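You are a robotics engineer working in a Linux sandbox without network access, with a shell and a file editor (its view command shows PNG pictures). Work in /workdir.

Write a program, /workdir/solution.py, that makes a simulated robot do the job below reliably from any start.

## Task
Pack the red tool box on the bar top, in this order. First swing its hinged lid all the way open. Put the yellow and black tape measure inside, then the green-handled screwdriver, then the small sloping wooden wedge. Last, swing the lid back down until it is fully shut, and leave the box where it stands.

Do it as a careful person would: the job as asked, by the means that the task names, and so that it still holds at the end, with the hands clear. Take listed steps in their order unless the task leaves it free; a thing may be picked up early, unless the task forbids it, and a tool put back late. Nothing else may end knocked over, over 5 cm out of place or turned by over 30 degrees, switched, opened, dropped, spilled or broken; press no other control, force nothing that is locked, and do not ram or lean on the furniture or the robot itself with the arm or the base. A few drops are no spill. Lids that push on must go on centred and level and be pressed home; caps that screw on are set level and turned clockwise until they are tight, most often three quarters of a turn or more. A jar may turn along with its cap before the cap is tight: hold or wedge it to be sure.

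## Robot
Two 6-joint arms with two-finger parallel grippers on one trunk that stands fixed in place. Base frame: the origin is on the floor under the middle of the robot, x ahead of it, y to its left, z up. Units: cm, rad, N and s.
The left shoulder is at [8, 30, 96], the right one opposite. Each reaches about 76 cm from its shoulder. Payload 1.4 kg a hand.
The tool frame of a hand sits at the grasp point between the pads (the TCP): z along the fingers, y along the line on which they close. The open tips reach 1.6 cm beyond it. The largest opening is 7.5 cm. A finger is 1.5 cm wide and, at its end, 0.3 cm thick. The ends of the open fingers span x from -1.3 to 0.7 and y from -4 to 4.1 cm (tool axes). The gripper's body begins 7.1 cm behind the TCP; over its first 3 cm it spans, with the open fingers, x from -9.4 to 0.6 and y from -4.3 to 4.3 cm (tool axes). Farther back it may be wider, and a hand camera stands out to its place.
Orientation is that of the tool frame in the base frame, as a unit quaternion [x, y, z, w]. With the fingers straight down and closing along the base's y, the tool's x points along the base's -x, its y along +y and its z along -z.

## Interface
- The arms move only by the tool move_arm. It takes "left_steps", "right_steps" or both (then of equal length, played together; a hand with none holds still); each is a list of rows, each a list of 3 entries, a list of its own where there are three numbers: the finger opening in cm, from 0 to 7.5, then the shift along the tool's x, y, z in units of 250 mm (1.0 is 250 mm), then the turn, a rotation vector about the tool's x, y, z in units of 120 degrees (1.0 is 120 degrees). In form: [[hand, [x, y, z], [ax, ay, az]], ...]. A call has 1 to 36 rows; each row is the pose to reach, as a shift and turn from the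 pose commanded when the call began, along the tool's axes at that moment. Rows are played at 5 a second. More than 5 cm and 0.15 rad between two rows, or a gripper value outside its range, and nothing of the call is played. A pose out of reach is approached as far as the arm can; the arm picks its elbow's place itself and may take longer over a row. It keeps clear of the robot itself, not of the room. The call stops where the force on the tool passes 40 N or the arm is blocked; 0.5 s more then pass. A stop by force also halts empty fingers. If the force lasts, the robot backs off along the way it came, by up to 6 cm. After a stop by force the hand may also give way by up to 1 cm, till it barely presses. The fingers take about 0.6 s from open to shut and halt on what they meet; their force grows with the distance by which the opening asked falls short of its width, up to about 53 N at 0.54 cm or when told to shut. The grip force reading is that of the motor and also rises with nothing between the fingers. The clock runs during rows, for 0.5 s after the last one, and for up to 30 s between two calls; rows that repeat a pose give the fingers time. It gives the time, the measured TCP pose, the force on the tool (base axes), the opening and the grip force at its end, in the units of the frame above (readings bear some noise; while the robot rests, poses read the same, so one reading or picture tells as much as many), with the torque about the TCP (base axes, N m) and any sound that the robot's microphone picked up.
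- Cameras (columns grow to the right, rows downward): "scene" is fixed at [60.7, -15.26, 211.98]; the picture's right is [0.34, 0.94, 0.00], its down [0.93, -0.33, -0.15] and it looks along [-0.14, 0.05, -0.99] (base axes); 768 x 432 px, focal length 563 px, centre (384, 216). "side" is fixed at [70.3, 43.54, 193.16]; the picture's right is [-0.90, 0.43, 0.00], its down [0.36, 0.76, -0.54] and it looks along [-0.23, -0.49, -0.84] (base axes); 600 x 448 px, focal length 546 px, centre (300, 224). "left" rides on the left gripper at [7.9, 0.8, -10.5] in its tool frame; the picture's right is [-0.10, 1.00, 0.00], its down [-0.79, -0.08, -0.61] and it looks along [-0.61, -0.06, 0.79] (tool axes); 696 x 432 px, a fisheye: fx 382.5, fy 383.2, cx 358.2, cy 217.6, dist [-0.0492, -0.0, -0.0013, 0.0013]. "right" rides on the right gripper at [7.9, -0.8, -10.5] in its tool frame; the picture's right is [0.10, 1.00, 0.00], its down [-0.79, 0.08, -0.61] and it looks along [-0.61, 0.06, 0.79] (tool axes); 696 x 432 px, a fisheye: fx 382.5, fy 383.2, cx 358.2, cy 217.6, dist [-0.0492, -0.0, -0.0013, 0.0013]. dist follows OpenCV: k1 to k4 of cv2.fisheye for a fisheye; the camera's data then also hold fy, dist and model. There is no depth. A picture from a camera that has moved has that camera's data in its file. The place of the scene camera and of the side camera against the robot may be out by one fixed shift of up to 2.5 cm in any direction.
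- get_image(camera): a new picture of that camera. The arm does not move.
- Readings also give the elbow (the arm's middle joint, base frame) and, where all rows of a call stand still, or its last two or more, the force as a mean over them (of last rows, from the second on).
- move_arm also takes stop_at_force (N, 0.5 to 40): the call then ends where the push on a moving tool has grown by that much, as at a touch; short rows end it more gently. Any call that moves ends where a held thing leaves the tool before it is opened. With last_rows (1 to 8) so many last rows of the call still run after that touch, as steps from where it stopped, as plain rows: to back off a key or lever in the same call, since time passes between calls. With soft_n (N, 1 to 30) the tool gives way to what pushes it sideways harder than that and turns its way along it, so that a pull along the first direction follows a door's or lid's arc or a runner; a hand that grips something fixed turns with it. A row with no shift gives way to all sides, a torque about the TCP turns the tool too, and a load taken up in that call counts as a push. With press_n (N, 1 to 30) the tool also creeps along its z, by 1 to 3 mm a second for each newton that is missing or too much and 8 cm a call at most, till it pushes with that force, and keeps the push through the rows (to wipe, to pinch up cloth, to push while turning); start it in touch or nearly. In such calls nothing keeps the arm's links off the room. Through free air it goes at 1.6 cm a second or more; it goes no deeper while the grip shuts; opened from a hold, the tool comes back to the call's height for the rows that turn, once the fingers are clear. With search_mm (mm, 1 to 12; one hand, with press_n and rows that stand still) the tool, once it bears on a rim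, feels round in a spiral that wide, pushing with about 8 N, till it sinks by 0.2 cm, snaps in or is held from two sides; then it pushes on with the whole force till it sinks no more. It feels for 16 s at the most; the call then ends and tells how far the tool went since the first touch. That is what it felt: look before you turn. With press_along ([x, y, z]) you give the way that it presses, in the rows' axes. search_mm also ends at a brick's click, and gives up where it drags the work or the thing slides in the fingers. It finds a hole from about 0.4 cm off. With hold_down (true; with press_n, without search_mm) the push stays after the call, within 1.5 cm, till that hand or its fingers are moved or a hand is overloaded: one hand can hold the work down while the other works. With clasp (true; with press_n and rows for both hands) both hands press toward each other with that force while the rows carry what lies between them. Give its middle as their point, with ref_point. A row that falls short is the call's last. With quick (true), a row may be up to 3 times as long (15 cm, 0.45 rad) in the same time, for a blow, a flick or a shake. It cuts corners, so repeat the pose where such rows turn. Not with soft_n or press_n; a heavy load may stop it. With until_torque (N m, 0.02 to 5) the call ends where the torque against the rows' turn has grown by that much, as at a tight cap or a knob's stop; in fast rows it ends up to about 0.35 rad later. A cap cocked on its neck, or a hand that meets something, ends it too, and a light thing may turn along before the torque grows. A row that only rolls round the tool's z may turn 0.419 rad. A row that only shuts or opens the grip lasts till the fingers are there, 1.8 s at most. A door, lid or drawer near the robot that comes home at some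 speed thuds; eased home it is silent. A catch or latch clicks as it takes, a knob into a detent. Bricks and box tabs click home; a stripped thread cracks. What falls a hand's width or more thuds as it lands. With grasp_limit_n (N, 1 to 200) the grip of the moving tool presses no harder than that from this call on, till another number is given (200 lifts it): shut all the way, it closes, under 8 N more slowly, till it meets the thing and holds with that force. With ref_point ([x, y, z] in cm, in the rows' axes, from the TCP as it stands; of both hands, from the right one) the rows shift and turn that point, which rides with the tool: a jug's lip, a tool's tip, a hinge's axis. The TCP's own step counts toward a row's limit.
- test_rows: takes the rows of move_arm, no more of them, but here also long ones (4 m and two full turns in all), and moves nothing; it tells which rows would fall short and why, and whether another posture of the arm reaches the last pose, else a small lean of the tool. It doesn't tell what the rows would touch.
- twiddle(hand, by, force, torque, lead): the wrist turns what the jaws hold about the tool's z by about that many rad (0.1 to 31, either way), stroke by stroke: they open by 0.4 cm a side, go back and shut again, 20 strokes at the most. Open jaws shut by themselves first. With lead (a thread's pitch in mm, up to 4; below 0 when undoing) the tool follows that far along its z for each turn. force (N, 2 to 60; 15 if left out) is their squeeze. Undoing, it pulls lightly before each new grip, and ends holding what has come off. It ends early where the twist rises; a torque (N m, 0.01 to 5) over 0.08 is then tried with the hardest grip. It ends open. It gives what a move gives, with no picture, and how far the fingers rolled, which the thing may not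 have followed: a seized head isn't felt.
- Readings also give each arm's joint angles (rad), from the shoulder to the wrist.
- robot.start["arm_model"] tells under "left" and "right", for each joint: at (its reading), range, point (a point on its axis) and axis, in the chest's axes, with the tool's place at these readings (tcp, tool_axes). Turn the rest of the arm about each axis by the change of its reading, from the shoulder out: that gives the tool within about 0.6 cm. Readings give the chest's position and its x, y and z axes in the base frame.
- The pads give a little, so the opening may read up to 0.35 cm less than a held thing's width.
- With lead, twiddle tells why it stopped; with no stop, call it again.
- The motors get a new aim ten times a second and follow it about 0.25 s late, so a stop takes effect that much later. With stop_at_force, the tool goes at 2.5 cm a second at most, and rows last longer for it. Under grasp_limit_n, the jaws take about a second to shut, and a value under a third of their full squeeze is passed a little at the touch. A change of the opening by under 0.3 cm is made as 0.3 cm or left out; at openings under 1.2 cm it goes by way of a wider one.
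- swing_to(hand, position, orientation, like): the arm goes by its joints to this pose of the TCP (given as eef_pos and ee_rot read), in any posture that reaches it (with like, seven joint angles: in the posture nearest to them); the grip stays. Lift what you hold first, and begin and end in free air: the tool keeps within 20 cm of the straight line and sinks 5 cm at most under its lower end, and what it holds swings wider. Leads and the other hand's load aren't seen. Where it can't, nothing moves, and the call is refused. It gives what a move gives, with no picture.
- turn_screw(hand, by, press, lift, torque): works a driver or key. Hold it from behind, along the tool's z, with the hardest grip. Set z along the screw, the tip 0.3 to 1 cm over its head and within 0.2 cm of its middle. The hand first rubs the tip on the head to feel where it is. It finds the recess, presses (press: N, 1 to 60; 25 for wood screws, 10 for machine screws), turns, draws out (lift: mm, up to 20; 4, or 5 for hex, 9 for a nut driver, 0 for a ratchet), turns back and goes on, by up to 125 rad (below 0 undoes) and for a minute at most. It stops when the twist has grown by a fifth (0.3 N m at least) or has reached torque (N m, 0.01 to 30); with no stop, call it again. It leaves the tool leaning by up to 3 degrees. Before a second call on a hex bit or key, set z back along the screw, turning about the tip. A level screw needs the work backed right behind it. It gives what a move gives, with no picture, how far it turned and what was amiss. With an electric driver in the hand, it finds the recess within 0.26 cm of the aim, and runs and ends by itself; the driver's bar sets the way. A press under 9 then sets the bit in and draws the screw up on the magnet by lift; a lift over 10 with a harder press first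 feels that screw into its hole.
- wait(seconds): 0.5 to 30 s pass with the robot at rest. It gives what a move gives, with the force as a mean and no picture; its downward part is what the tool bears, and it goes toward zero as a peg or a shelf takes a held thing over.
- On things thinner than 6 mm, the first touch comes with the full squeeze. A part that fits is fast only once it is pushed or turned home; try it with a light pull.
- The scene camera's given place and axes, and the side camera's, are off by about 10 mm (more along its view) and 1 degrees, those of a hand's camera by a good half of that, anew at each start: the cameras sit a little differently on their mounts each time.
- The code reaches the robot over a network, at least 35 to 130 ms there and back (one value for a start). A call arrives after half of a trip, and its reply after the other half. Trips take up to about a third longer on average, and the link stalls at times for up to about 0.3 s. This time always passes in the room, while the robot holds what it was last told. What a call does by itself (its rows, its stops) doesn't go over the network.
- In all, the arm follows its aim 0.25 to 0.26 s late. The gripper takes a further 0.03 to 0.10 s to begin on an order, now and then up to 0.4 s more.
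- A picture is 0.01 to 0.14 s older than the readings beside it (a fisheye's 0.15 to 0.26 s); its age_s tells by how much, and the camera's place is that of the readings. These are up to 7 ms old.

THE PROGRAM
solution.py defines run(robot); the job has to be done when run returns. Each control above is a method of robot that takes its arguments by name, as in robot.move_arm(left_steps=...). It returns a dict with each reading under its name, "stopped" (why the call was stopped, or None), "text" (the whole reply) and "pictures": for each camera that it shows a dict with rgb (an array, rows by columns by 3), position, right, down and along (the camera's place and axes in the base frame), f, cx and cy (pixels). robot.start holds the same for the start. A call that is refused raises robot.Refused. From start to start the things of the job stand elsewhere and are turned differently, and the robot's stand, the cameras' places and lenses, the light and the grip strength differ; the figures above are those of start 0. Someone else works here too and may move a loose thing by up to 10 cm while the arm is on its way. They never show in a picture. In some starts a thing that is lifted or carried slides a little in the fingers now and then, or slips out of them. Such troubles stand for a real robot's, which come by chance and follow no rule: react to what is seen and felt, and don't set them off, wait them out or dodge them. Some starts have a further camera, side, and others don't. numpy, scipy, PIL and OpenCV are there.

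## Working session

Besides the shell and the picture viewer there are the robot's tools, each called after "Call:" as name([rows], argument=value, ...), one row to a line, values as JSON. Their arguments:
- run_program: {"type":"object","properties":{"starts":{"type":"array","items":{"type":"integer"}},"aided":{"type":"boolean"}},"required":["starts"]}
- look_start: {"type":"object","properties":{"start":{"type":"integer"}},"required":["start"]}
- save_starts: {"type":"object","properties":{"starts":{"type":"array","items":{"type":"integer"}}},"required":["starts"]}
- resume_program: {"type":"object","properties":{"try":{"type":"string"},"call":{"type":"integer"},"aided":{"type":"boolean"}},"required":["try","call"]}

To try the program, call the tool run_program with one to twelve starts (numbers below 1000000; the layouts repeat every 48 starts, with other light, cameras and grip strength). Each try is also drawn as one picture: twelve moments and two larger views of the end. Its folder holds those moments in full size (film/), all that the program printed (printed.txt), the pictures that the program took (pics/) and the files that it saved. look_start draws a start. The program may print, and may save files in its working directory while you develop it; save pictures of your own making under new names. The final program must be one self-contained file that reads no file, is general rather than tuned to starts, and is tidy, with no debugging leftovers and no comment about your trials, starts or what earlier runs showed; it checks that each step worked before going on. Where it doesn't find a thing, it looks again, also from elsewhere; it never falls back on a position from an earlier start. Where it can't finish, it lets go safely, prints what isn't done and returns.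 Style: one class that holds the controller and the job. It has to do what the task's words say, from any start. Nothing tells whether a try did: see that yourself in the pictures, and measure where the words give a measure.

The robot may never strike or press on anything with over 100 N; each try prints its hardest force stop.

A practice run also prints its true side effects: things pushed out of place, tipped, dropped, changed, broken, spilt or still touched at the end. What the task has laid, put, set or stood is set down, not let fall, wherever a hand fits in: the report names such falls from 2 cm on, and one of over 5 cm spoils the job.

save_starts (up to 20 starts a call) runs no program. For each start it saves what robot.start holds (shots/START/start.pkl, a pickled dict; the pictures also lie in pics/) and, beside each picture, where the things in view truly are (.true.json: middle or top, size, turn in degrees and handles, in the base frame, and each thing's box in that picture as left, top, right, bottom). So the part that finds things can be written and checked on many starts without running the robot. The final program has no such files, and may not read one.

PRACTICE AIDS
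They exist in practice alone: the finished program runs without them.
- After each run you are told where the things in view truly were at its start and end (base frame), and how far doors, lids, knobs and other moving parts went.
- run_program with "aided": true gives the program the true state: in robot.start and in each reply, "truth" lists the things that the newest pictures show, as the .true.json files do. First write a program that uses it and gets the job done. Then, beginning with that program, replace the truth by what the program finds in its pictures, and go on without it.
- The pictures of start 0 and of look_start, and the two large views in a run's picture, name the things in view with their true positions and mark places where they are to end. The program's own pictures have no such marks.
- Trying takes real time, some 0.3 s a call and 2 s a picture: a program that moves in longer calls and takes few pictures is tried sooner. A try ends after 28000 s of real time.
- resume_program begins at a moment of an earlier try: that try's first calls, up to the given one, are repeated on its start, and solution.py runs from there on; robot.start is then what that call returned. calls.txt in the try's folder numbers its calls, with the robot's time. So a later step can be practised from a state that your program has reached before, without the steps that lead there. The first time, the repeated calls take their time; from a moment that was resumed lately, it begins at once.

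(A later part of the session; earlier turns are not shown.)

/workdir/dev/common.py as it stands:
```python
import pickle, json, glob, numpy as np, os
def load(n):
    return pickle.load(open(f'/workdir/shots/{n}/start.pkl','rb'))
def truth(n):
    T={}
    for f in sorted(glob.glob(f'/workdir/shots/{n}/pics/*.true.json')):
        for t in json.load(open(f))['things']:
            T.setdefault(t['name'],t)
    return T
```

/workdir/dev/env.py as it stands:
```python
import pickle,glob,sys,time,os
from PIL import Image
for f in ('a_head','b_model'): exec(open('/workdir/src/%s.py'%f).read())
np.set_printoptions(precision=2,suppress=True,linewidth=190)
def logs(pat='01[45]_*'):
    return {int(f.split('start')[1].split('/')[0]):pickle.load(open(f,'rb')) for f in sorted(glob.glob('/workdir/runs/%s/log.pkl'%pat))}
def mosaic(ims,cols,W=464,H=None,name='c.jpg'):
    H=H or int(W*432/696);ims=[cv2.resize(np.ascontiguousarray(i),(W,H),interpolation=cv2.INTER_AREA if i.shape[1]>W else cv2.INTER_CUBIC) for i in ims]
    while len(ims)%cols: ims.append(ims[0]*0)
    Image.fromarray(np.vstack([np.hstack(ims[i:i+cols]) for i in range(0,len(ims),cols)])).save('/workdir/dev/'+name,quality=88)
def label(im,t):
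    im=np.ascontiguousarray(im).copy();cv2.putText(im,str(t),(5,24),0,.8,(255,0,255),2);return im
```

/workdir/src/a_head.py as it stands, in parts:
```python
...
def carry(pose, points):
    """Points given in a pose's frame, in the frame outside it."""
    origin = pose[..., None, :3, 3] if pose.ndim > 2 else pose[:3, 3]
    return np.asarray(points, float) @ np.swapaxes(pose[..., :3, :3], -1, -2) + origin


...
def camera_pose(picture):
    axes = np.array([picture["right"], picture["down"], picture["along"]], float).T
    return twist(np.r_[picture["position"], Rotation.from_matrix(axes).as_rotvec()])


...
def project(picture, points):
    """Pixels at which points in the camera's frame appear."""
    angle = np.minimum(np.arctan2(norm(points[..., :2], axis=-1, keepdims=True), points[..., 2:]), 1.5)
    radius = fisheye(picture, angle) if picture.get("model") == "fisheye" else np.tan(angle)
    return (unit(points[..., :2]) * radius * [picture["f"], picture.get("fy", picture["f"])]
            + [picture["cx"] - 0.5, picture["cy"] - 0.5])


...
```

View /workdir/dev/c.jpg

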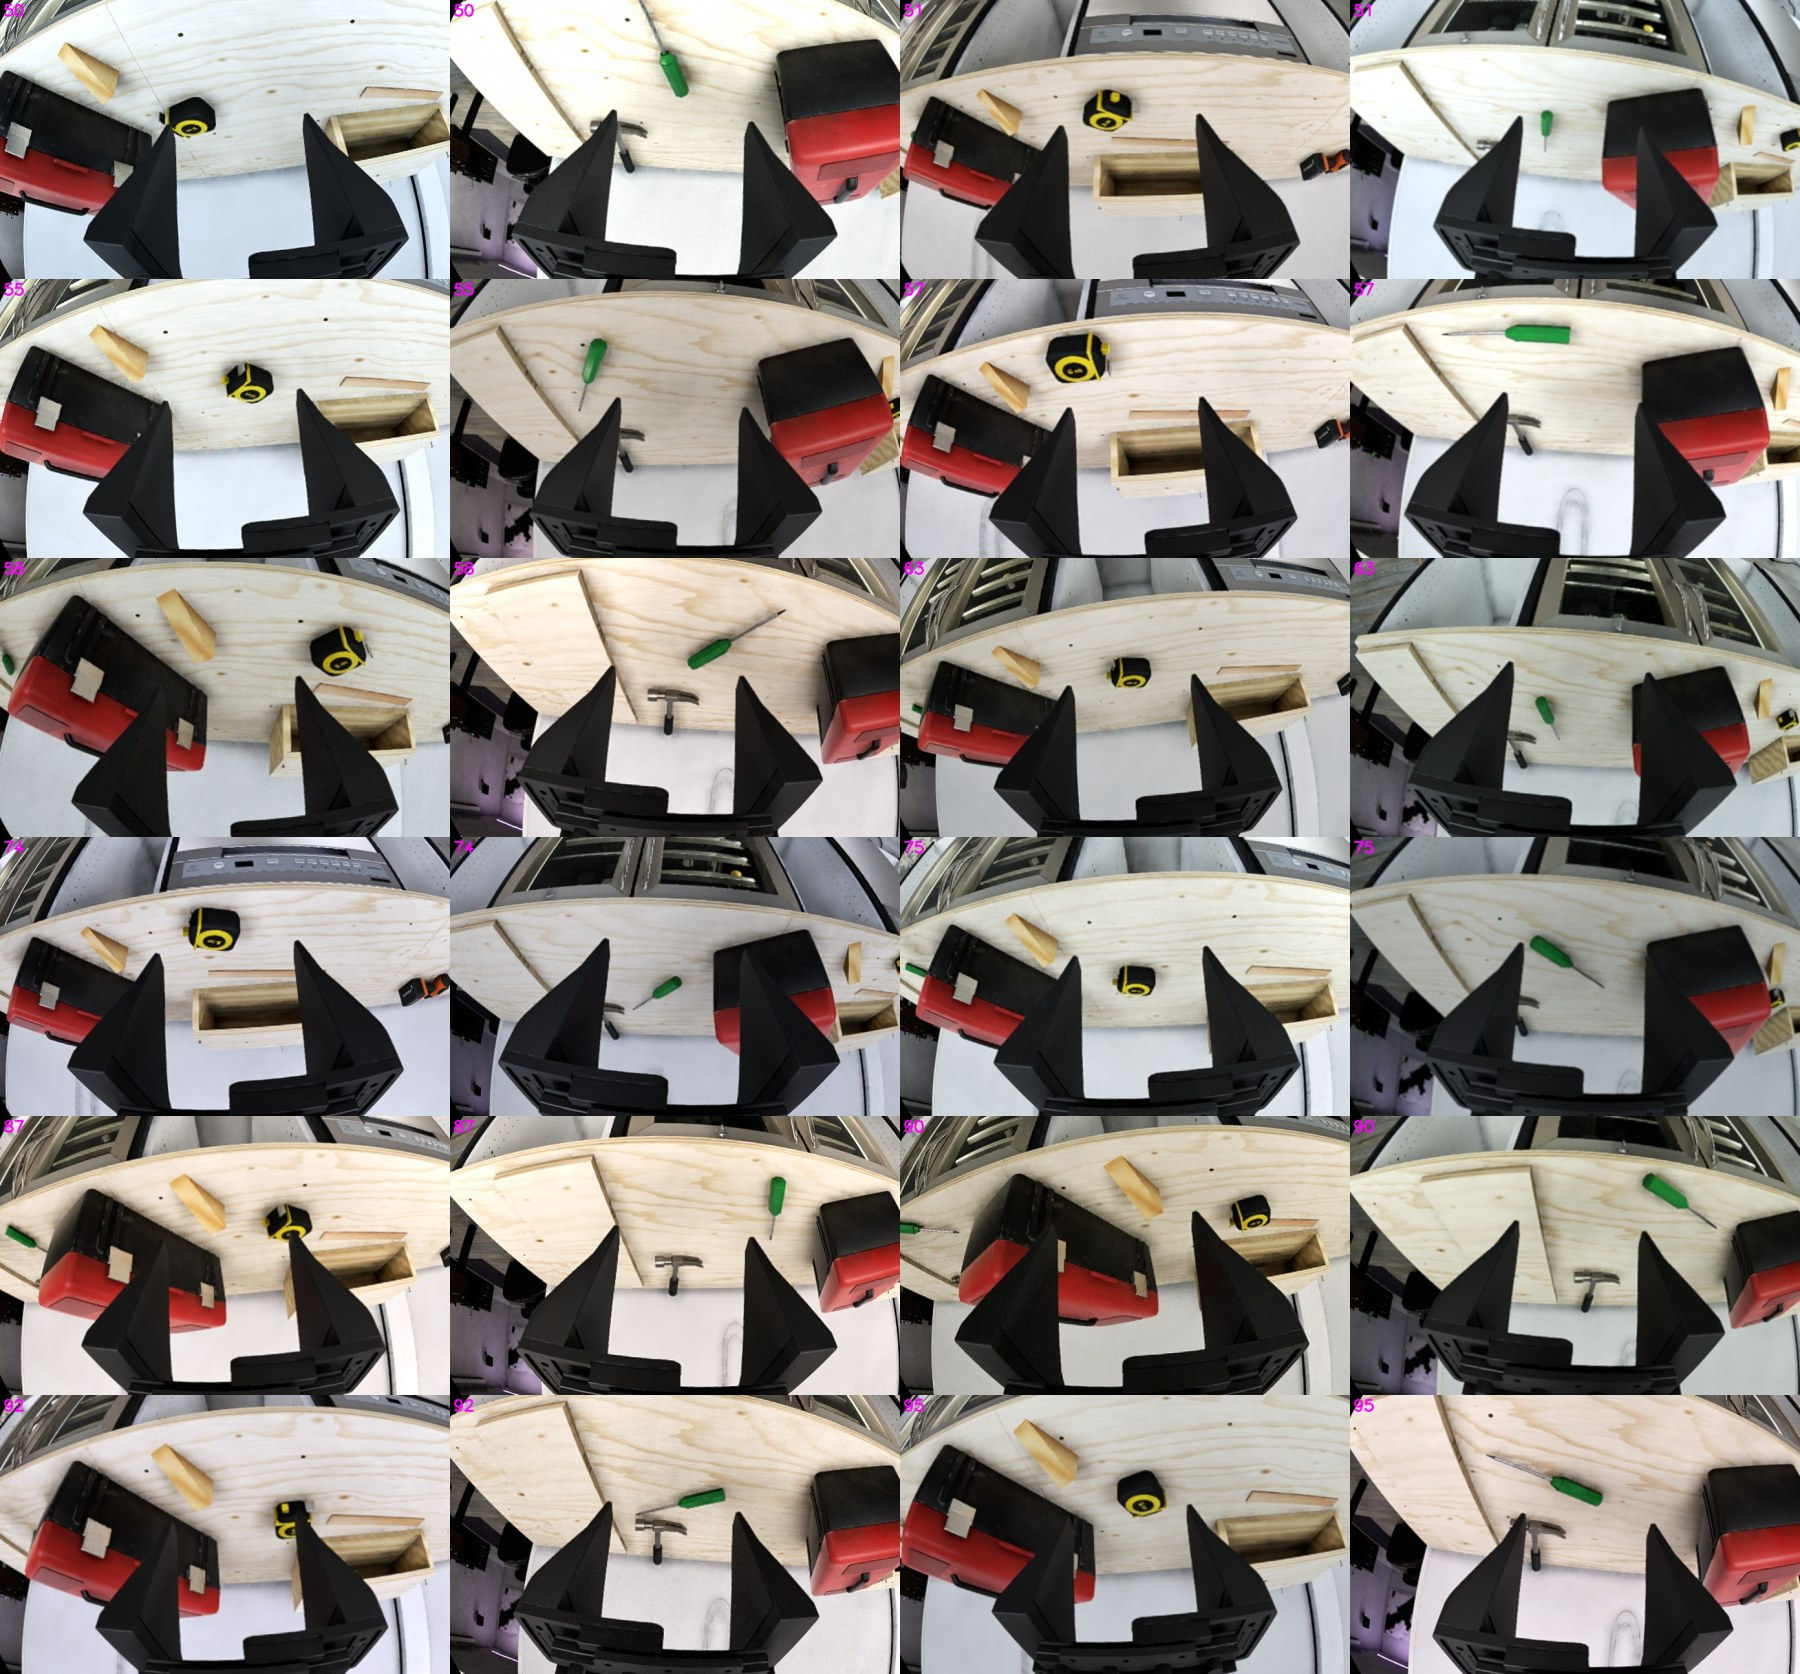

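```bash
cd /workdir/dev; python3 - <<'E'
from env import *
from common import *
ims=[]
for n in range(48):
    s=load(n);t=truth(n)['cross head screwdriver'];a=radians(t['yaw']);c=np.array(t['centre'])-5.5*np.array([np.cos(a),np.sin(a),0]);best=None
    for cam,p in s['pictures'].items():
        X=carry(inv(camera_pose(p)),c);uv=project(p,X);k=p['f']/norm(X);H,W=p['rgb'].shape[:2]
        if 10<uv[0]<W-10 and 10<uv[1]<H-10 and X[2]>0:
            r=int(9*k);im=cv2.getRectSubPix(p['rgb'],(2*r,2*r),tuple(uv));f=im.astype(int);g=((f[...,1]-f[...,0]>25)&(f[...,1]-f[...,2]>15)).sum()
            if best is None or g>best[0]: best=(g,im)
    ims.append(label(cv2.resize(best[1],(150,150),interpolation=cv2.INTER_CUBIC),n))
L=logs()
for tag in ('inspect cross head screwdriver','inspect tape measure','inspect pine wedge'):
  for n in L:
    for e in L[n]:
        if e['tag']==tag:
            p=e['p'];t=e['truth'][tag[8:]];a=radians(t['yaw']);c=np.array(t['centre'])-5.5*np.array([np.cos(a),np.sin(a),0])*('screw' in tag)
            X=carry(inv(camera_pose(p)),c);r=int(8*p['f']/norm(X));ims.append(label(cv2.resize(cv2.getRectSubPix(p['rgb'],(2*r,2*r),tuple(project(p,X))),(150,150)),n))
mosaic(ims,12,150,150)
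E
```

```text
(no output)
```

View /workdir/dev/c.jpg

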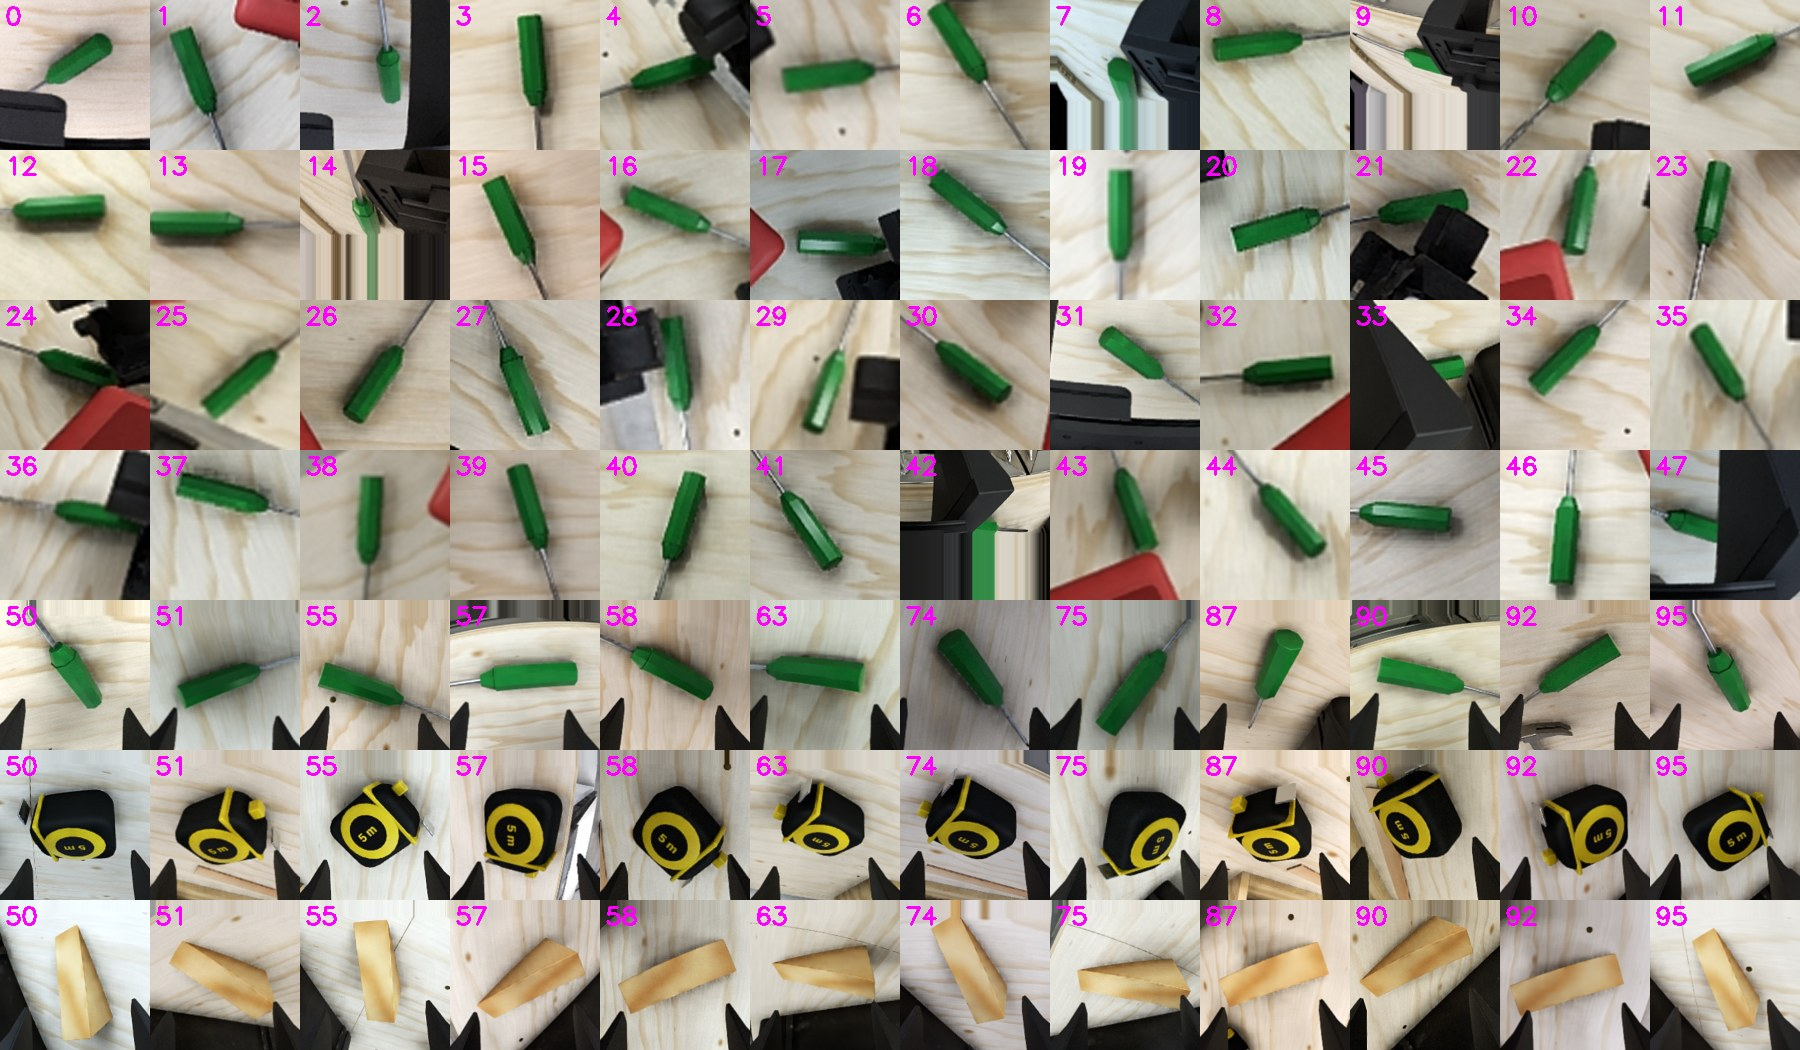

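```bash
cd /workdir; ls; ls src dev runs; cat src/a_head.py src/b_model.py
```

```text
dev
pics
runs
shots
solution.py
src
start0
dev:
boxfit.pkl
c.jpg
calib1.py
calib2.py
common.py
e1.py
e2.py
e3.py
e4.py
e5.py
e6.py
e7.py
env.py
f0.txt
f1.txt
fd_left.npy
fd_right.npy
fing.py
fitbox.py
geo.py
gview.py
kin0.py
lib0.py
list.py
list2.py
m_scene0.jpg
m_scene1.jpg
m_scene2.jpg
m_scene3.jpg
m_side0.jpg
m_side1.jpg
m_side2.jpg
m_side3.jpg
mos.py
pk.py
showres.py
tips.py
vis0.py

runs:
004_start1
005_start1
006_start1
007_start1
008_start1
009_start10
009_start5
010_start10
010_start14
010_start2
011_start14
012_start14
013_start20
013_start3
014_start50
015_start51
015_start55
015_start57
015_start58
015_start63
015_start74
015_start75
015_start87
015_start90
015_start92
015_start95

src:
a_head.py
b_model.py
c_motion.py
x_collect.py
"""Packs the tool box: opens the lid, puts in tape measure, screwdriver and wedge, shuts the lid.

Lengths are in cm.  Poses are 4 x 4 matrices in the base frame; most helpers also take stacks of them.
The box frame has its origin under the middle of the box, x along the hinge and y toward the lid's lip.
"""
from types import SimpleNamespace as Record

import cv2
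import numpy as np
from numpy import radians
from numpy.linalg import inv, norm
from scipy.optimize import least_squares
from scipy.spatial import ConvexHull
from scipy.spatial.transform import Rotation

# ---------------------------------------------------------------- geometry


def turn(axis, angle):
    """Rotation about the x (0), y (1) or z (2) axis."""
    angle = np.asarray(angle, float)
    pose = np.tile(np.eye(4), angle.shape + (1, 1))
    i, j = (axis + 1) % 3, (axis + 2) % 3
    pose[..., i, i] = pose[..., j, j] = np.cos(angle)
    pose[..., j, i] = np.sin(angle)
    pose[..., i, j] = -np.sin(angle)
    return pose


def shift(*offset):
    """Translation, given as one vector or as x, y and z."""
    offset = np.asarray(offset[0]) if len(offset) == 1 else np.stack(np.broadcast_arrays(*offset), -1)
    pose = np.tile(np.eye(4), offset.shape[:-1] + (1, 1))
    pose[..., :3, 3] = offset
    return pose


def twist(vector):
    """Pose from a shift and a rotation vector."""
    vector = np.asarray(vector, float)
    pose = shift(vector[..., :3])
    pose[..., :3, :3] = Rotation.from_rotvec(vector[..., 3:6]).as_matrix()
    return pose


def untwist(pose):
    return np.concatenate([pose[..., :3, 3], Rotation.from_matrix(pose[..., :3, :3]).as_rotvec()], -1)


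def aim(heading, tilt, roll=0):
    """Tool orientation: fingers tilted from straight down toward a heading, then rolled (degrees)."""
    return turn(2, radians(heading)) @ turn(1, np.pi - radians(tilt)) @ turn(2, radians(roll))


def carry(pose, points):
    """Points given in a pose's frame, in the frame outside it."""
    origin = pose[..., None, :3, 3] if pose.ndim > 2 else pose[:3, 3]
    return np.asarray(points, float) @ np.swapaxes(pose[..., :3, :3], -1, -2) + origin


def between(first, last, count):
    """Poses evenly along the straight way from one pose to another, without the first."""
    return first @ twist(np.linspace(0, 1, count + 1)[1:, None] * untwist(inv(first) @ last))


def unit(vector):
    return vector / (norm(vector, axis=-1, keepdims=True) + 1e-12)


def grid(*axes):
    """All combinations of the values on the axes, one to a row."""
    return np.stack([axis.ravel() for axis in np.meshgrid(*axes, indexing="ij")], -1).astype(float)


def bound(pose, balls):
    """The block (pose, half sizes) around balls given as rows of x, y, z, radius."""
    low, high = (balls[:, :3] - balls[:, 3:]).min(0), (balls[:, :3] + balls[:, 3:]).max(0)
    return pose @ shift((low + high) / 2), (high - low) / 2


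def distance(points, pose, half):
    """Signed distance from points to a block."""
    over = abs(carry(inv(pose), points)) - half
    deepest = np.maximum(np.maximum(over[..., 0], over[..., 1]), over[..., 2])
    over = np.maximum(over, 0)
    return np.sqrt(np.einsum("...i,...i", over, over)) + np.minimum(deepest, 0)


# ---------------------------------------------------------------- the arms

LOWEST = np.array([-2.583, -1.536, 0.035, -1.536, 0.035, -2.059])
HIGHEST = np.array([3.019, 2.059, 3.054, 1.536, 3.107, 2.059])
FREE_LOW = LOWEST + [0.05, 0.05, 0.47, 0.05, 0.2, 0.05]      # short of a stretched elbow or a folded wrist
FREE_HIGH = HIGHEST - [0.05, 0.05, 0.1, 0.05, 0.2, 0.05]
FRICTION = np.array([4, 10, 5, 6, 6, 5]) * 1e-3              # rad by which each joint trails its command
STIFFNESS = np.array([80, 80, 80, 10, 10, 10]) * 100         # N cm per rad
MOST_BIAS = np.array([0.03, 0.05, 0.05, 0.14, 0.14, 0.06])   # rad that a command may add against sag
WIDE = 7.5                                                   # the largest opening
TIP = 1.6                                                    # from the TCP to the fingertips


def chain(side, q):
    """Frames of upper arm, forearm, wrist and tool; side is 1 for the right arm and -1 for the left."""
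    upper = shift(6, -30 * side, 96) @ turn(2, side * q[..., 0]) @ shift(2, 0, 0) @ turn(1, q[..., 1])
    fore = upper @ shift(0, 0, 26.4) @ turn(1, q[..., 2] - np.pi / 2)
    wrist = fore @ shift(24.5, 0, 6) @ turn(1, q[..., 3])
    flange = wrist @ shift(7.4, 0, 0) @ turn(2, side * (np.pi / 2 - q[..., 4])) @ turn(0, side * q[..., 5])
    return upper, fore, wrist, flange @ (shift(16.63, 0, -4.4) @ turn(1, np.pi / 2))


def unchain(side, tool):
    """Joint angles that give a tool pose; nan where it is out of reach."""
    centre = tool[..., :3, 3] - 16.63 * tool[..., :3, 2] - 4.4 * tool[..., :3, 0] - [6, -30 * side, 96]
    yaw = np.arctan2(centre[..., 1], centre[..., 0])
    flange = turn(2, -yaw) @ tool @ turn(1, -np.pi / 2)
    swing = np.arcsin(np.clip(flange[..., 1, 0], -1, 1))
    pitch = np.arctan2(-flange[..., 2, 0], flange[..., 0, 0])
    rest = turn(2, -swing) @ turn(1, -pitch) @ flange
    out = np.hypot(centre[..., 0], centre[..., 1]) - 2 - 7.4 * np.cos(pitch)
    up = centre[..., 2] + 7.4 * np.sin(pitch)
    upper, fore = 26.4, np.hypot(24.5, 6)
    cosine = (out ** 2 + up ** 2 - upper ** 2 - fore ** 2) / (2 * upper * fore)
    bend = np.arccos(np.where(abs(cosine) < 1, cosine, np.nan))
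    shoulder = np.arctan2(out, up) - np.arctan2(fore * np.sin(bend), upper + fore * np.cos(bend))
    elbow = bend + np.arctan2(6, 24.5)
    return np.stack([side * yaw, shoulder, elbow, pitch - shoulder - elbow + np.pi / 2,
                     np.pi / 2 - side * swing, side * np.arctan2(rest[..., 2, 1], rest[..., 1, 1])], -1)


def arm_balls(opening):
    """The arm's bulk as (link, balls); the last two entries are the fingers and their ends."""
    def pair(*balls):
        return [[x, way * (opening / 2 + y), z, radius] for x, y, z, radius in balls for way in (1, -1)]

    parts = [(0, [[0, 0, z, 4] for z in (12, 19, 26.4)]),
             (1, [[x, 0, 6, 3.4] for x in (4, 9, 14, 19, 24.5)]),
             (2, [[3, 0, 3, 3.2], [7.4, 0, 6.3, 4]]),
             (3, [[-4.4, 0, z, 3.2] for z in (-11, -15, -19)]),
             (3, [[8.8, 0, -11.7, 2]] + [[x, 0, -12, 1] for x in (0.5, 3, 5.5)]),
             (3, [[x, y, -8.3, 1.5] for x in (-0.7, -4.4, -8.1) for y in (-3.3, 0, 3.3)]),
             (3, pair((-0.5, 0.6, -4, 1.1), (-0.6, 0.9, -6, 1.2), (-3.2, 0.7, -4.3, 1.2), (-5.8, 0.9, -5.8, 1.1),
                      (-8.4, 0.9, -6.6, 1))),
             (3, pair((0.35, 0.15, 1.25, 0.35), (-0.4, 0.15, 1.25, 0.35), (-0.2, 0.2, -0.3, 0.8), (-0.7, 0.4, -2, 1.1)))]
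    return [(link, np.array(balls, float)) for link, balls in parts]


# ---------------------------------------------------------------- pictures


def camera_pose(picture):
    axes = np.array([picture["right"], picture["down"], picture["along"]], float).T
    return twist(np.r_[picture["position"], Rotation.from_matrix(axes).as_rotvec()])


def fisheye(picture, angle):
    """Distance from the picture's middle, in focal lengths, of a ray at this angle from the axis."""
    return angle * (1 + sum(k * angle ** (2 * i + 2) for i, k in enumerate(picture["dist"])))


def rays(picture, pixels):
    """Directions, in the camera's frame, in which pixels look."""
    flat = (np.asarray(pixels) + 0.5 - [picture["cx"], picture["cy"]]) / [picture["f"], picture.get("fy", picture["f"])]
    radius = norm(flat, axis=-1, keepdims=True)
    angle = np.arctan(radius)
    if picture.get("model") == "fisheye":
        table = np.linspace(0, 1.6, 400)
        angle = np.interp(radius, fisheye(picture, table), table)
    return np.concatenate([unit(flat) * np.sin(angle), np.cos(angle)], -1)


def project(picture, points):
    """Pixels at which points in the camera's frame appear."""
    angle = np.minimum(np.arctan2(norm(points[..., :2], axis=-1, keepdims=True), points[..., 2:]), 1.5)
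    radius = fisheye(picture, angle) if picture.get("model") == "fisheye" else np.tan(angle)
    return (unit(points[..., :2]) * radius * [picture["f"], picture.get("fy", picture["f"])]
            + [picture["cx"] - 0.5, picture["cy"] - 0.5])


def solid(points):
    """The convex body around points: its corners, faces, and edges with the two faces that meet there."""
    hull = ConvexHull(points, qhull_options="QJ Pp")
    edges = np.array([(face, other, *np.delete(hull.simplices[face], k))
                      for face, others in enumerate(hull.neighbors) for k, other in enumerate(others) if face < other])
    return Record(corners=hull.points, faces=hull.equations, sides=edges[:, :2], edges=hull.points[edges[:, 2:]])


def rim(body, pose):
    """The edges of a body's silhouette, in its own frame, when it has this pose in a camera's frame."""
    facing = body.faces @ inv(pose)[:, 3] > 0
    return body.edges[facing[body.sides[:, 0]] != facing[body.sides[:, 1]]]


def paint(picture, body, pose):
    """The mask that a body with this pose in the camera's frame covers."""
    mask = np.zeros(picture["rgb"].shape[:2], "u1")
    middle = project(picture, carry(pose, body.corners.mean(0)))
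    for first, last in carry(pose, rim(body, pose)):
        fan = np.vstack([project(picture, np.linspace(first, last, 2 + int(norm(last - first) / 2))), middle])
        cv2.fillPoly(mask, [(np.clip(fan, -4000, 4000) * 16).astype("i4")], 1, shift=4)
    return mask > 0


def swell(mask, pixels):
    return cv2.dilate(mask.astype("u1"), cv2.getStructuringElement(cv2.MORPH_ELLIPSE, (2 * pixels + 1,) * 2)) > 0


def rounded(length, width, radius, height):
    """Points round a rectangle of these half sizes with round corners."""
    arc = np.linspace(0, np.pi / 2, 5)
    corner = np.c_[length - radius * (1 - np.cos(arc)), width - radius * (1 - np.sin(arc)), np.full(5, height)]
    return np.vstack([corner * signs for signs in grid((1, -1), (1, -1), (1,))])


# ---------------------------------------------------------------- the box and the things

TOP = 89.5                       # height of the bar top
HINGE = np.array([0, -10.6, 12.4])
FULLY_OPEN = 105
LID = solid(np.vstack([rounded(20, 10.2, 1.5, 12.35)] + [
    rounded(20 - inset, 10.2 - inset, max(1.5 - 0.6 * inset, 0.2), 16.63 + 1.2 * np.sin(arc))
    for arc in np.linspace(0, np.pi / 2, 5) for inset in [0.23 + 1.9 * (1 - np.cos(arc))]]))
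BODY = solid(np.vstack([rounded(20.05, 10.3, 1.8, 12.3), rounded(19.35, 9.75, 1.8, 0.5), rounded(18.95, 9.35, 1.4, 0)]))
WALLS = [((0, 10.2, 6.2), (20.1, 0.7, 6.2)), ((0, -10, 6.2), (20.1, 0.5, 6.2)),
         ((19.6, 0, 6.2), (0.5, 10.4, 6.2)), ((-19.6, 0, 6.2), (0.5, 10.4, 6.2))]
LID_BLOCKS = [((0, 0.2, 15.1), (20.1, 10.7, 2.8)), ((0, 0, 19.5), (7.5, 1.5, 1.8))]
FINGER = [solid([(0.7, 0, 1.6), (0.7, 0.25, 1.6), (-0.3, 0, 1.6), (0.7, 0.75, -1), (-2, 0, -2), (0.7, 0, -3)]),
          solid([(0.7, 0, -1), (0.7, 0.75, -1), (-2, 0, -2), (0.7, 2.5, -5.2), (0.7, 2.5, -7), (0.7, 0, -7),
                 (-9.4, 0, -6.5), (-9.4, 2, -6.5)])]


def swung(angle):
    """The lid's pose in the box frame when it is open by so many degrees."""
    return shift(HINGE) @ turn(0, radians(angle)) @ shift(-HINGE)
```

```bash
cd /workdir; cat src/c_motion.py src/x_collect.py
```

```text
class Packer:
    """Controls both arms and does the job."""

    def __init__(self, robot):
        self.robot = robot
        self.random = np.random.default_rng(0)
        self.left, self.right = self.arms = [self.new_arm("left", -1), self.new_arm("right", 1)]
        self.note(robot.start)
        for arm in self.arms:
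            arm.lens = robot.start["pictures"][arm.name]
            arm.mount = arm.stated_mount = inv(self.tool(arm)) @ camera_pose(arm.lens)
        self.box = None
        self.lid = 0.0
        self.things = []

    @staticmethod
    def new_arm(name, side):
        return Record(name=name, side=side, offsets=np.zeros(6), base=np.zeros(3), opening=WIDE, held=None,
                      views=[], tips=[])

    # ------------------------------------------------------------ where the arms are

    def note(self, reply):
        for arm in self.arms:
            arm.q = np.delete(reply[arm.name + "_joint angles"], 2)
            arm.width = reply[arm.name + "_gripper_width"]

    def links(self, arm, q):
        return [shift(arm.base) @ frame for frame in chain(arm.side, q + arm.offsets)]

    def tool(self, arm, q=None):
        return self.links(arm, arm.q if q is None else q)[3]

    def joints(self, arm, pose):
        return unchain(arm.side, shift(-arm.base) @ pose) - arm.offsets

    @staticmethod
    def slack(arm, q):
        """How far joint angles are from the ends of their ranges; negative if there are none or beyond."""
        room = np.minimum(q + np.minimum(arm.offsets, 0) - FREE_LOW, FREE_HIGH - q - np.maximum(arm.offsets, 0))
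        return np.nan_to_num(room.min(-1), nan=-1)

    def blocks(self, arm):
        """What an arm has to keep clear of, as (name, pose, half sizes)."""
        other = self.right if arm is self.left else self.left
        frames = self.links(other, other.q)
        blocks = [("trunk", shift(-2, 0, 130), (5, 5, 45))]
        for link, balls in arm_balls(other.opening):
            blocks.append(("arm", *bound(frames[link], balls + [0, 0, 0, 1.5])))
        if self.box is not None:
            blocks += [("box", self.box @ shift(middle), half) for middle, half in WALLS]
            blocks += [("lid", self.box @ swung(self.lid) @ shift(middle), half) for middle, half in LID_BLOCKS]
        return blocks + [(thing.name, *bound(thing.pose, thing.balls)) for thing in self.things
                         if thing.pose is not None and thing is not arm.held]

    def room(self, arm, q, opening=None, load=None, touch=(), ignore=()):
        """Clearances at a stack of joint angles: of everything, and of fingertips and load from the top alone.

        load holds balls in the tool frame; the fingers may meet the blocks named in touch."""
        frames = self.links(arm, q)
        parts = arm_balls(arm.opening if opening is None else opening)
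        if load is None and arm.held:
            load = np.c_[carry(arm.held.in_hand, arm.held.balls[:, :3]), arm.held.balls[:, 3]]
        if load is not None:
            parts.append((3, load))
        starts = np.cumsum([0] + [len(balls) for _, balls in parts])
        hand, fingers, ends = starts[3], starts[6], starts[7]
        points = np.concatenate([carry(frames[link], balls[:, :3]) for link, balls in parts], 1)
        radii = np.concatenate([balls[:, 3] for _, balls in parts])
        heights = points[..., 2] - radii - TOP
        own = distance(points[:, hand:], frames[0] @ shift(0, 0, 8), (4, 4.5, 20)) - radii[hand:]
        clear = np.minimum(heights[:, :ends].min(1), own.min(1))
        middles, spans = points.mean(0), radii + norm(points - points.mean(0), axis=-1).max(0)
        for name, pose, half in self.blocks(arm):
            near = (distance(middles, pose, half) - spans < 6) & (name not in ignore)
            near[fingers:] &= name not in touch
            if near.any():
                clear = np.minimum(clear, (distance(points[:, near], pose, half) - radii[near]).min(1))
        return np.minimum(clear, 6), heights[:, ends:].min(1)

    # ------------------------------------------------------------ moving

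    def restart(self, arm):
        """Makes the pose where the arm is its commanded one, so that rows count from a known pose."""
        pose = chain(arm.side, np.clip(arm.q, LOWEST + 0.02, HIGHEST - 0.02))[3]
        try:
            self.note(self.robot.swing_to(hand=arm.name, position=pose[:3, 3].tolist(),
                                          orientation=Rotation.from_matrix(pose[:3, :3]).as_quat().tolist(),
                                          like=np.insert(arm.q, 2, 0).tolist()))
        except self.robot.Refused:
            pass
        arm.sent, arm.goal, arm.command = pose, arm.q, unchain(arm.side, pose)
        arm.bias, arm.way = np.zeros(6), np.zeros(6)

    def play(self, arm, path, pace=4.0, loads=0.0, rest=1):
        """Moves through a list of joint angles, by at most pace cm a row; tells whether nothing stopped it.

        The commands lead the angles by the joints' friction, by the sag learned so far and by that under loads."""
        path = np.atleast_2d(path)
        leads = []
        for before, after in zip(np.vstack([arm.goal, path[:-1]]), path):
            arm.way = np.where(abs(after - before) > 1e-3, np.sign(after - before), arm.way)
            leads.append(FRICTION * arm.way)
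        commands = np.vstack([arm.command, np.clip(path + leads + arm.bias + loads, LOWEST + 0.01, HIGHEST - 0.01)])
        commands[:, 2] = np.maximum(commands[:, 2], 0.35)
        fine = np.vstack([commands[0]] + [np.linspace(a, b, 2 + int(abs(b - a).max() / 0.03))[1:]
                                          for a, b in zip(commands, commands[1:])])
        poses = chain(arm.side, fine)[3]
        steps = untwist(inv(poses[:-1]) @ poses[1:])
        efforts = np.r_[0, np.cumsum(np.max([norm(steps[:, :3], axis=1) / pace + 1e-9,
                                             norm(steps[:, 3:], axis=1) / min(0.135, 0.05 * pace),
                                             abs(np.diff(fine, axis=0)).max(1) / 0.15], 0))]
        count = int(np.ceil(efforts[-1]))
        speeds = np.minimum(1, 0.4 * np.minimum(np.arange(count + 2) + 1, count + 2 - np.arange(count + 2)))
        marks = np.cumsum(speeds if count > 1 else [1.0])
        rows = np.stack([np.interp(marks / marks[-1] * efforts[-1], efforts, joint) for joint in fine.T], -1)
        poses = chain(arm.side, np.vstack([rows] + [rows[-1]] * rest))[3]
        for chunk in np.array_split(poses, int(np.ceil(len(poses) / 36))):
            steps = untwist(inv(arm.sent) @ chunk)
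            reply = self.robot.move_arm(**{arm.name + "_steps": [
                [float(arm.opening), (step[:3] / 25).tolist(), (step[3:] / radians(120)).tolist()] for step in steps]})
            self.note(reply)
            arm.sent = chunk[-1]
            if reply["stopped"] or any("out of reach" in key for key in reply):
                self.restart(arm)
                return False
        arm.goal, arm.command = path[-1], commands[-1]
        return True

    def settle(self, arm, within=0.2, tries=5, loads=0.0):
        """Corrects the command until the TCP is within so many cm (along each tool axis) of its goal."""
        for _ in range(tries):
            miss = untwist(inv(self.tool(arm)) @ self.tool(arm, arm.goal))
            if (abs(miss[:3]) < within).all() and norm(miss[3:]) < 0.03:
                return True
            error = arm.goal - arm.q
            error[abs(error) < [0.0012, 0.002, 0.002, 0.003, 0.003, 0.005]] = 0
            arm.bias = np.clip(arm.bias + np.where(error * arm.way < 0, 0.4, 0.9) * error, -MOST_BIAS, MOST_BIAS)
            arm.way = np.where(error == 0, arm.way, np.sign(error))
            if not self.play(arm, arm.goal, loads=loads, rest=0):
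                break
        return False

    def grip(self, arm, opening, gently=False):
        for step in np.linspace(min(arm.width, WIDE), opening, 3)[1:] if gently else [opening]:
            arm.opening = step
            self.play(arm, arm.goal, rest=3)

    def line(self, arm, first, last):
        """Joint angles along the straight way between two poses, or None if the arm can't follow it."""
        step = untwist(inv(first) @ last)
        q = self.joints(arm, between(first, last, 1 + int(norm(step[:3]) + 12 * norm(step[3:]))))
        return q if self.slack(arm, q).min() > -0.04 else None

    def slide(self, arm, pose, pace=1.5, loads=0.0):
        path = self.line(arm, self.tool(arm, arm.goal), pose)
        return path is not None and self.play(arm, path, pace, loads)

    def route(self, arm, goal, margin=3.5):
        """A smooth way to the goal's joint angles that keeps clear of everything, or None.

        What is held stays low and over the bar top."""
        def curve(knots, count):
            t = np.linspace(0, 1, count)[:, None]
            return ([1, 4, 6, 4, 1] * t ** np.arange(5) * (1 - t) ** np.arange(4, -1, -1)) @ knots

        def rate(paths):
            flat = paths.reshape(-1, 6)
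            clear = np.minimum(*self.room(arm, flat)).reshape(paths.shape[:2])
            places = self.tool(arm, flat)[:, :3, 3].reshape(len(paths), -1, 3)
            strides = norm(np.diff(places, axis=1), axis=-1) + 10 * norm(np.diff(paths, axis=1), axis=-1)
            strain = np.maximum(margin - clear, 0) ** 2 + 100 * np.maximum(-self.slack(arm, paths), 0)
            if arm.held:
                strain += np.maximum(self.edge() + 5 - places[..., 0], 0) + 0.03 * (places[..., 2] - TOP)
            return (strides * (1 + strain[:, 1:] + strain[:, :-1])).sum(1), clear.min(1)

        straight = np.linspace(arm.goal, goal, 5)
        needed = min(2.0, 0.7 * rate(straight[None, [0, 4]])[1][0])
        if not arm.held and rate(curve(straight, 40)[None])[1][0] > min(margin, needed / 0.71 + 2 * (needed == 2)):
            return curve(straight, 40)
        for boldness in (0.25, 0.5, 0.8):
            best, mean, spread = straight, straight, boldness * np.array([0, 1, 1, 1, 0])[:, None] * np.ones(6)
            for _ in range(14):
                knots = np.concatenate([[best], mean + spread * self.random.normal(size=(60, 5, 6))])
                elite = knots[np.argsort(rate(curve(knots, 20))[0])[:8]]
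                best, mean, spread = elite[0], elite.mean(0), 0.5 * spread + 0.5 * elite.std(0)
            path = curve(best, 80)
            if rate(path[None])[1][0] > needed and self.slack(arm, path[8:-8]).min() > -0.045:
                return path
        return None

    def travel(self, arm, goal, margin=3.5):
        path = self.route(arm, goal, margin)
        return path is not None and self.play(arm, path, 2.5 if arm.held else 4.0, rest=2)

    def park(self, arm):
        """Draws the arm back to its side, from where its camera overlooks that part of the top."""
        arm.bias = np.zeros(6)
        return self.travel(arm, self.joints(arm, shift(29, -35 * arm.side, 111) @ aim(0, 27)))

    def edge(self):
        """The top reaches at least as near to the robot as the box that stands on it."""
        return carry(self.box, BODY.corners)[:, 0].min()

    def viewpoints(self, arm, points, reach, margin=3.5, steep=20):
        """Joint angles from which the hand's camera sees points from about that far, with their merits."""
        count = 4000
        middle = points.mean(0)
        bearing = np.degrees(np.arctan2(middle[1] + 30 * arm.side, middle[0] - 6))
        heading, dip, roll = self.random.uniform([bearing - 60, steep, -80], [bearing + 60, 85, 80], (count, 3)).T
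        cameras = (shift(middle) @ aim(heading, 90 - dip, roll + 90) @ turn(0, -0.25)
                   @ shift(self.random.uniform(0.8, 1.25, (count, 1)) * reach * [0, np.sin(0.25), -np.cos(0.25)]))
        q = self.joints(arm, cameras @ inv(arm.mount))
        possible = self.slack(arm, q) > 0.05
        if possible.any():
            possible[possible] = np.minimum(*self.room(arm, q[possible])) > margin
        q, cameras = q[possible], cameras[possible]
        height, width = arm.lens["rgb"].shape[:2]
        pixels = np.clip(project(arm.lens, carry(inv(cameras), points)), 0, [width - 1, height - 1]).astype(int)
        seen = ~swell(self.blind(arm), 12)[pixels[..., 1], pixels[..., 0]]
        return q, cameras, seen

    def blind(self, arm):
        """The pixels of a hand's camera that show nothing of the room: fingers, gripper and borders."""
        mask = np.ones(arm.lens["rgb"].shape[:2], bool)
        mask[3:-70, 3:-3] = False
        mask |= rays(arm.lens, np.indices(mask.shape)[::-1].transpose(1, 2, 0))[..., 2] < np.cos(1.0)
        for way in (1, -1):
            for part in FINGER:
                mask |= paint(arm.lens, part, inv(arm.mount) @ np.diag([1.0, way, 1, 1]) @ shift(0, arm.width / 2, 0))
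        return mask


import pickle,time
np.set_printoptions(precision=2,suppress=True,linewidth=170)
def run(robot):
    P=Packer(robot);tr={t['name']:t for t in robot.start['truth']};log=[]
    def pic(arm,tag):
        r=robot.get_image(camera=arm if isinstance(arm,str) else arm.name)
        for t in r.get('truth',[]):tr[t['name']]=t
        log.append(dict(tag=tag,cam=list(r['pictures'])[0],p=list(r['pictures'].values())[0],q={a.name:a.q for a in P.arms},width={a.name:a.width for a in P.arms},truth=dict(tr)))
    for arm in P.arms:
        P.restart(arm)
        T=P.tool(arm);T[2,3]=max(T[2,3],99);P.slide(arm,T,3)
    for arm in P.arms:
        t=time.process_time();ok=P.park(arm);print('park',ok,time.process_time()-t);pic(arm,'park')
    for c in ('scene','side'):
        if c in robot.start['pictures']: pic(c,'fixed')
    P.box=shift(*tr['tool box']['centre'][:2],TOP)@turn(2,radians(30))
    pts=carry(P.box,np.vstack([grid((-20,-7,7,20),(-10,10),(0,)),grid((-20,-7,7,20),(-10,10),(17,))]))
    for arm in P.arms:
        q,cams,seen=P.viewpoints(arm,pts,45,5,15);done=[]
        print(arm.name,len(q),seen.mean(1).max())
        for k in range(6):
            sc=seen.mean(1)+(0.35*np.minimum(np.min([norm((q-d)*[2,1,1,1,1,.6],axis=1) for d in done],0),1.5) if done else 0)
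            i=sc.argmax();done.append(q[i]);t=time.process_time();ok=P.travel(arm,q[i],5);print('  view',ok,q[i],seen[i].mean(),'%.1f'%(time.process_time()-t));pic(arm,'box')
        P.park(arm)
    for nm,arm,off in (('tape measure',P.left,0),('pine wedge',P.left,0),('cross head screwdriver',P.right,-5.5)):
        if nm not in tr: continue
        a=radians(tr[nm]['yaw']);c=np.array(tr[nm]['centre'])+off*np.array([np.cos(a),np.sin(a),0])
        q,cams,seen=P.viewpoints(arm,c+grid((-5,5),(-5,5),(0,)),25,5,35)
        if len(q):
            i=(seen.mean(1)-.01*norm(cams[:,:3,3]-c,axis=1)).argmax();P.travel(arm,q[i]);pic(arm,'inspect '+nm)
        head=np.degrees(np.arctan2(c[1]+30*arm.side,c[0]-6))
        for back,t0 in ((8,0),(5.5,40)):
          for t in range(t0,50,3):
            q=P.joints(arm,shift(c)@aim(head,t,P.random.uniform(-25,25))@shift(0,0,-back))
            if P.slack(arm,q)>.05 and np.minimum(*P.room(arm,q[None]))[0]>1.5 and P.tool(arm,q)[2,3]>TOP+(7.5 if off==0 else 4):
                P.things=[Record(name='x',pose=shift(c),balls=np.array([[0,0,-1,4.]]))] if off==0 else []
                P.travel(arm,q);s=P.settle(arm,.12,8);print('settle',s,untwist(inv(P.tool(arm))@P.tool(arm,arm.goal))[:3],arm.bias*1000);pic(arm,'close '+nm);break
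        P.park(arm);P.things=[]
    pickle.dump(log,open('log.pkl','wb'))
```

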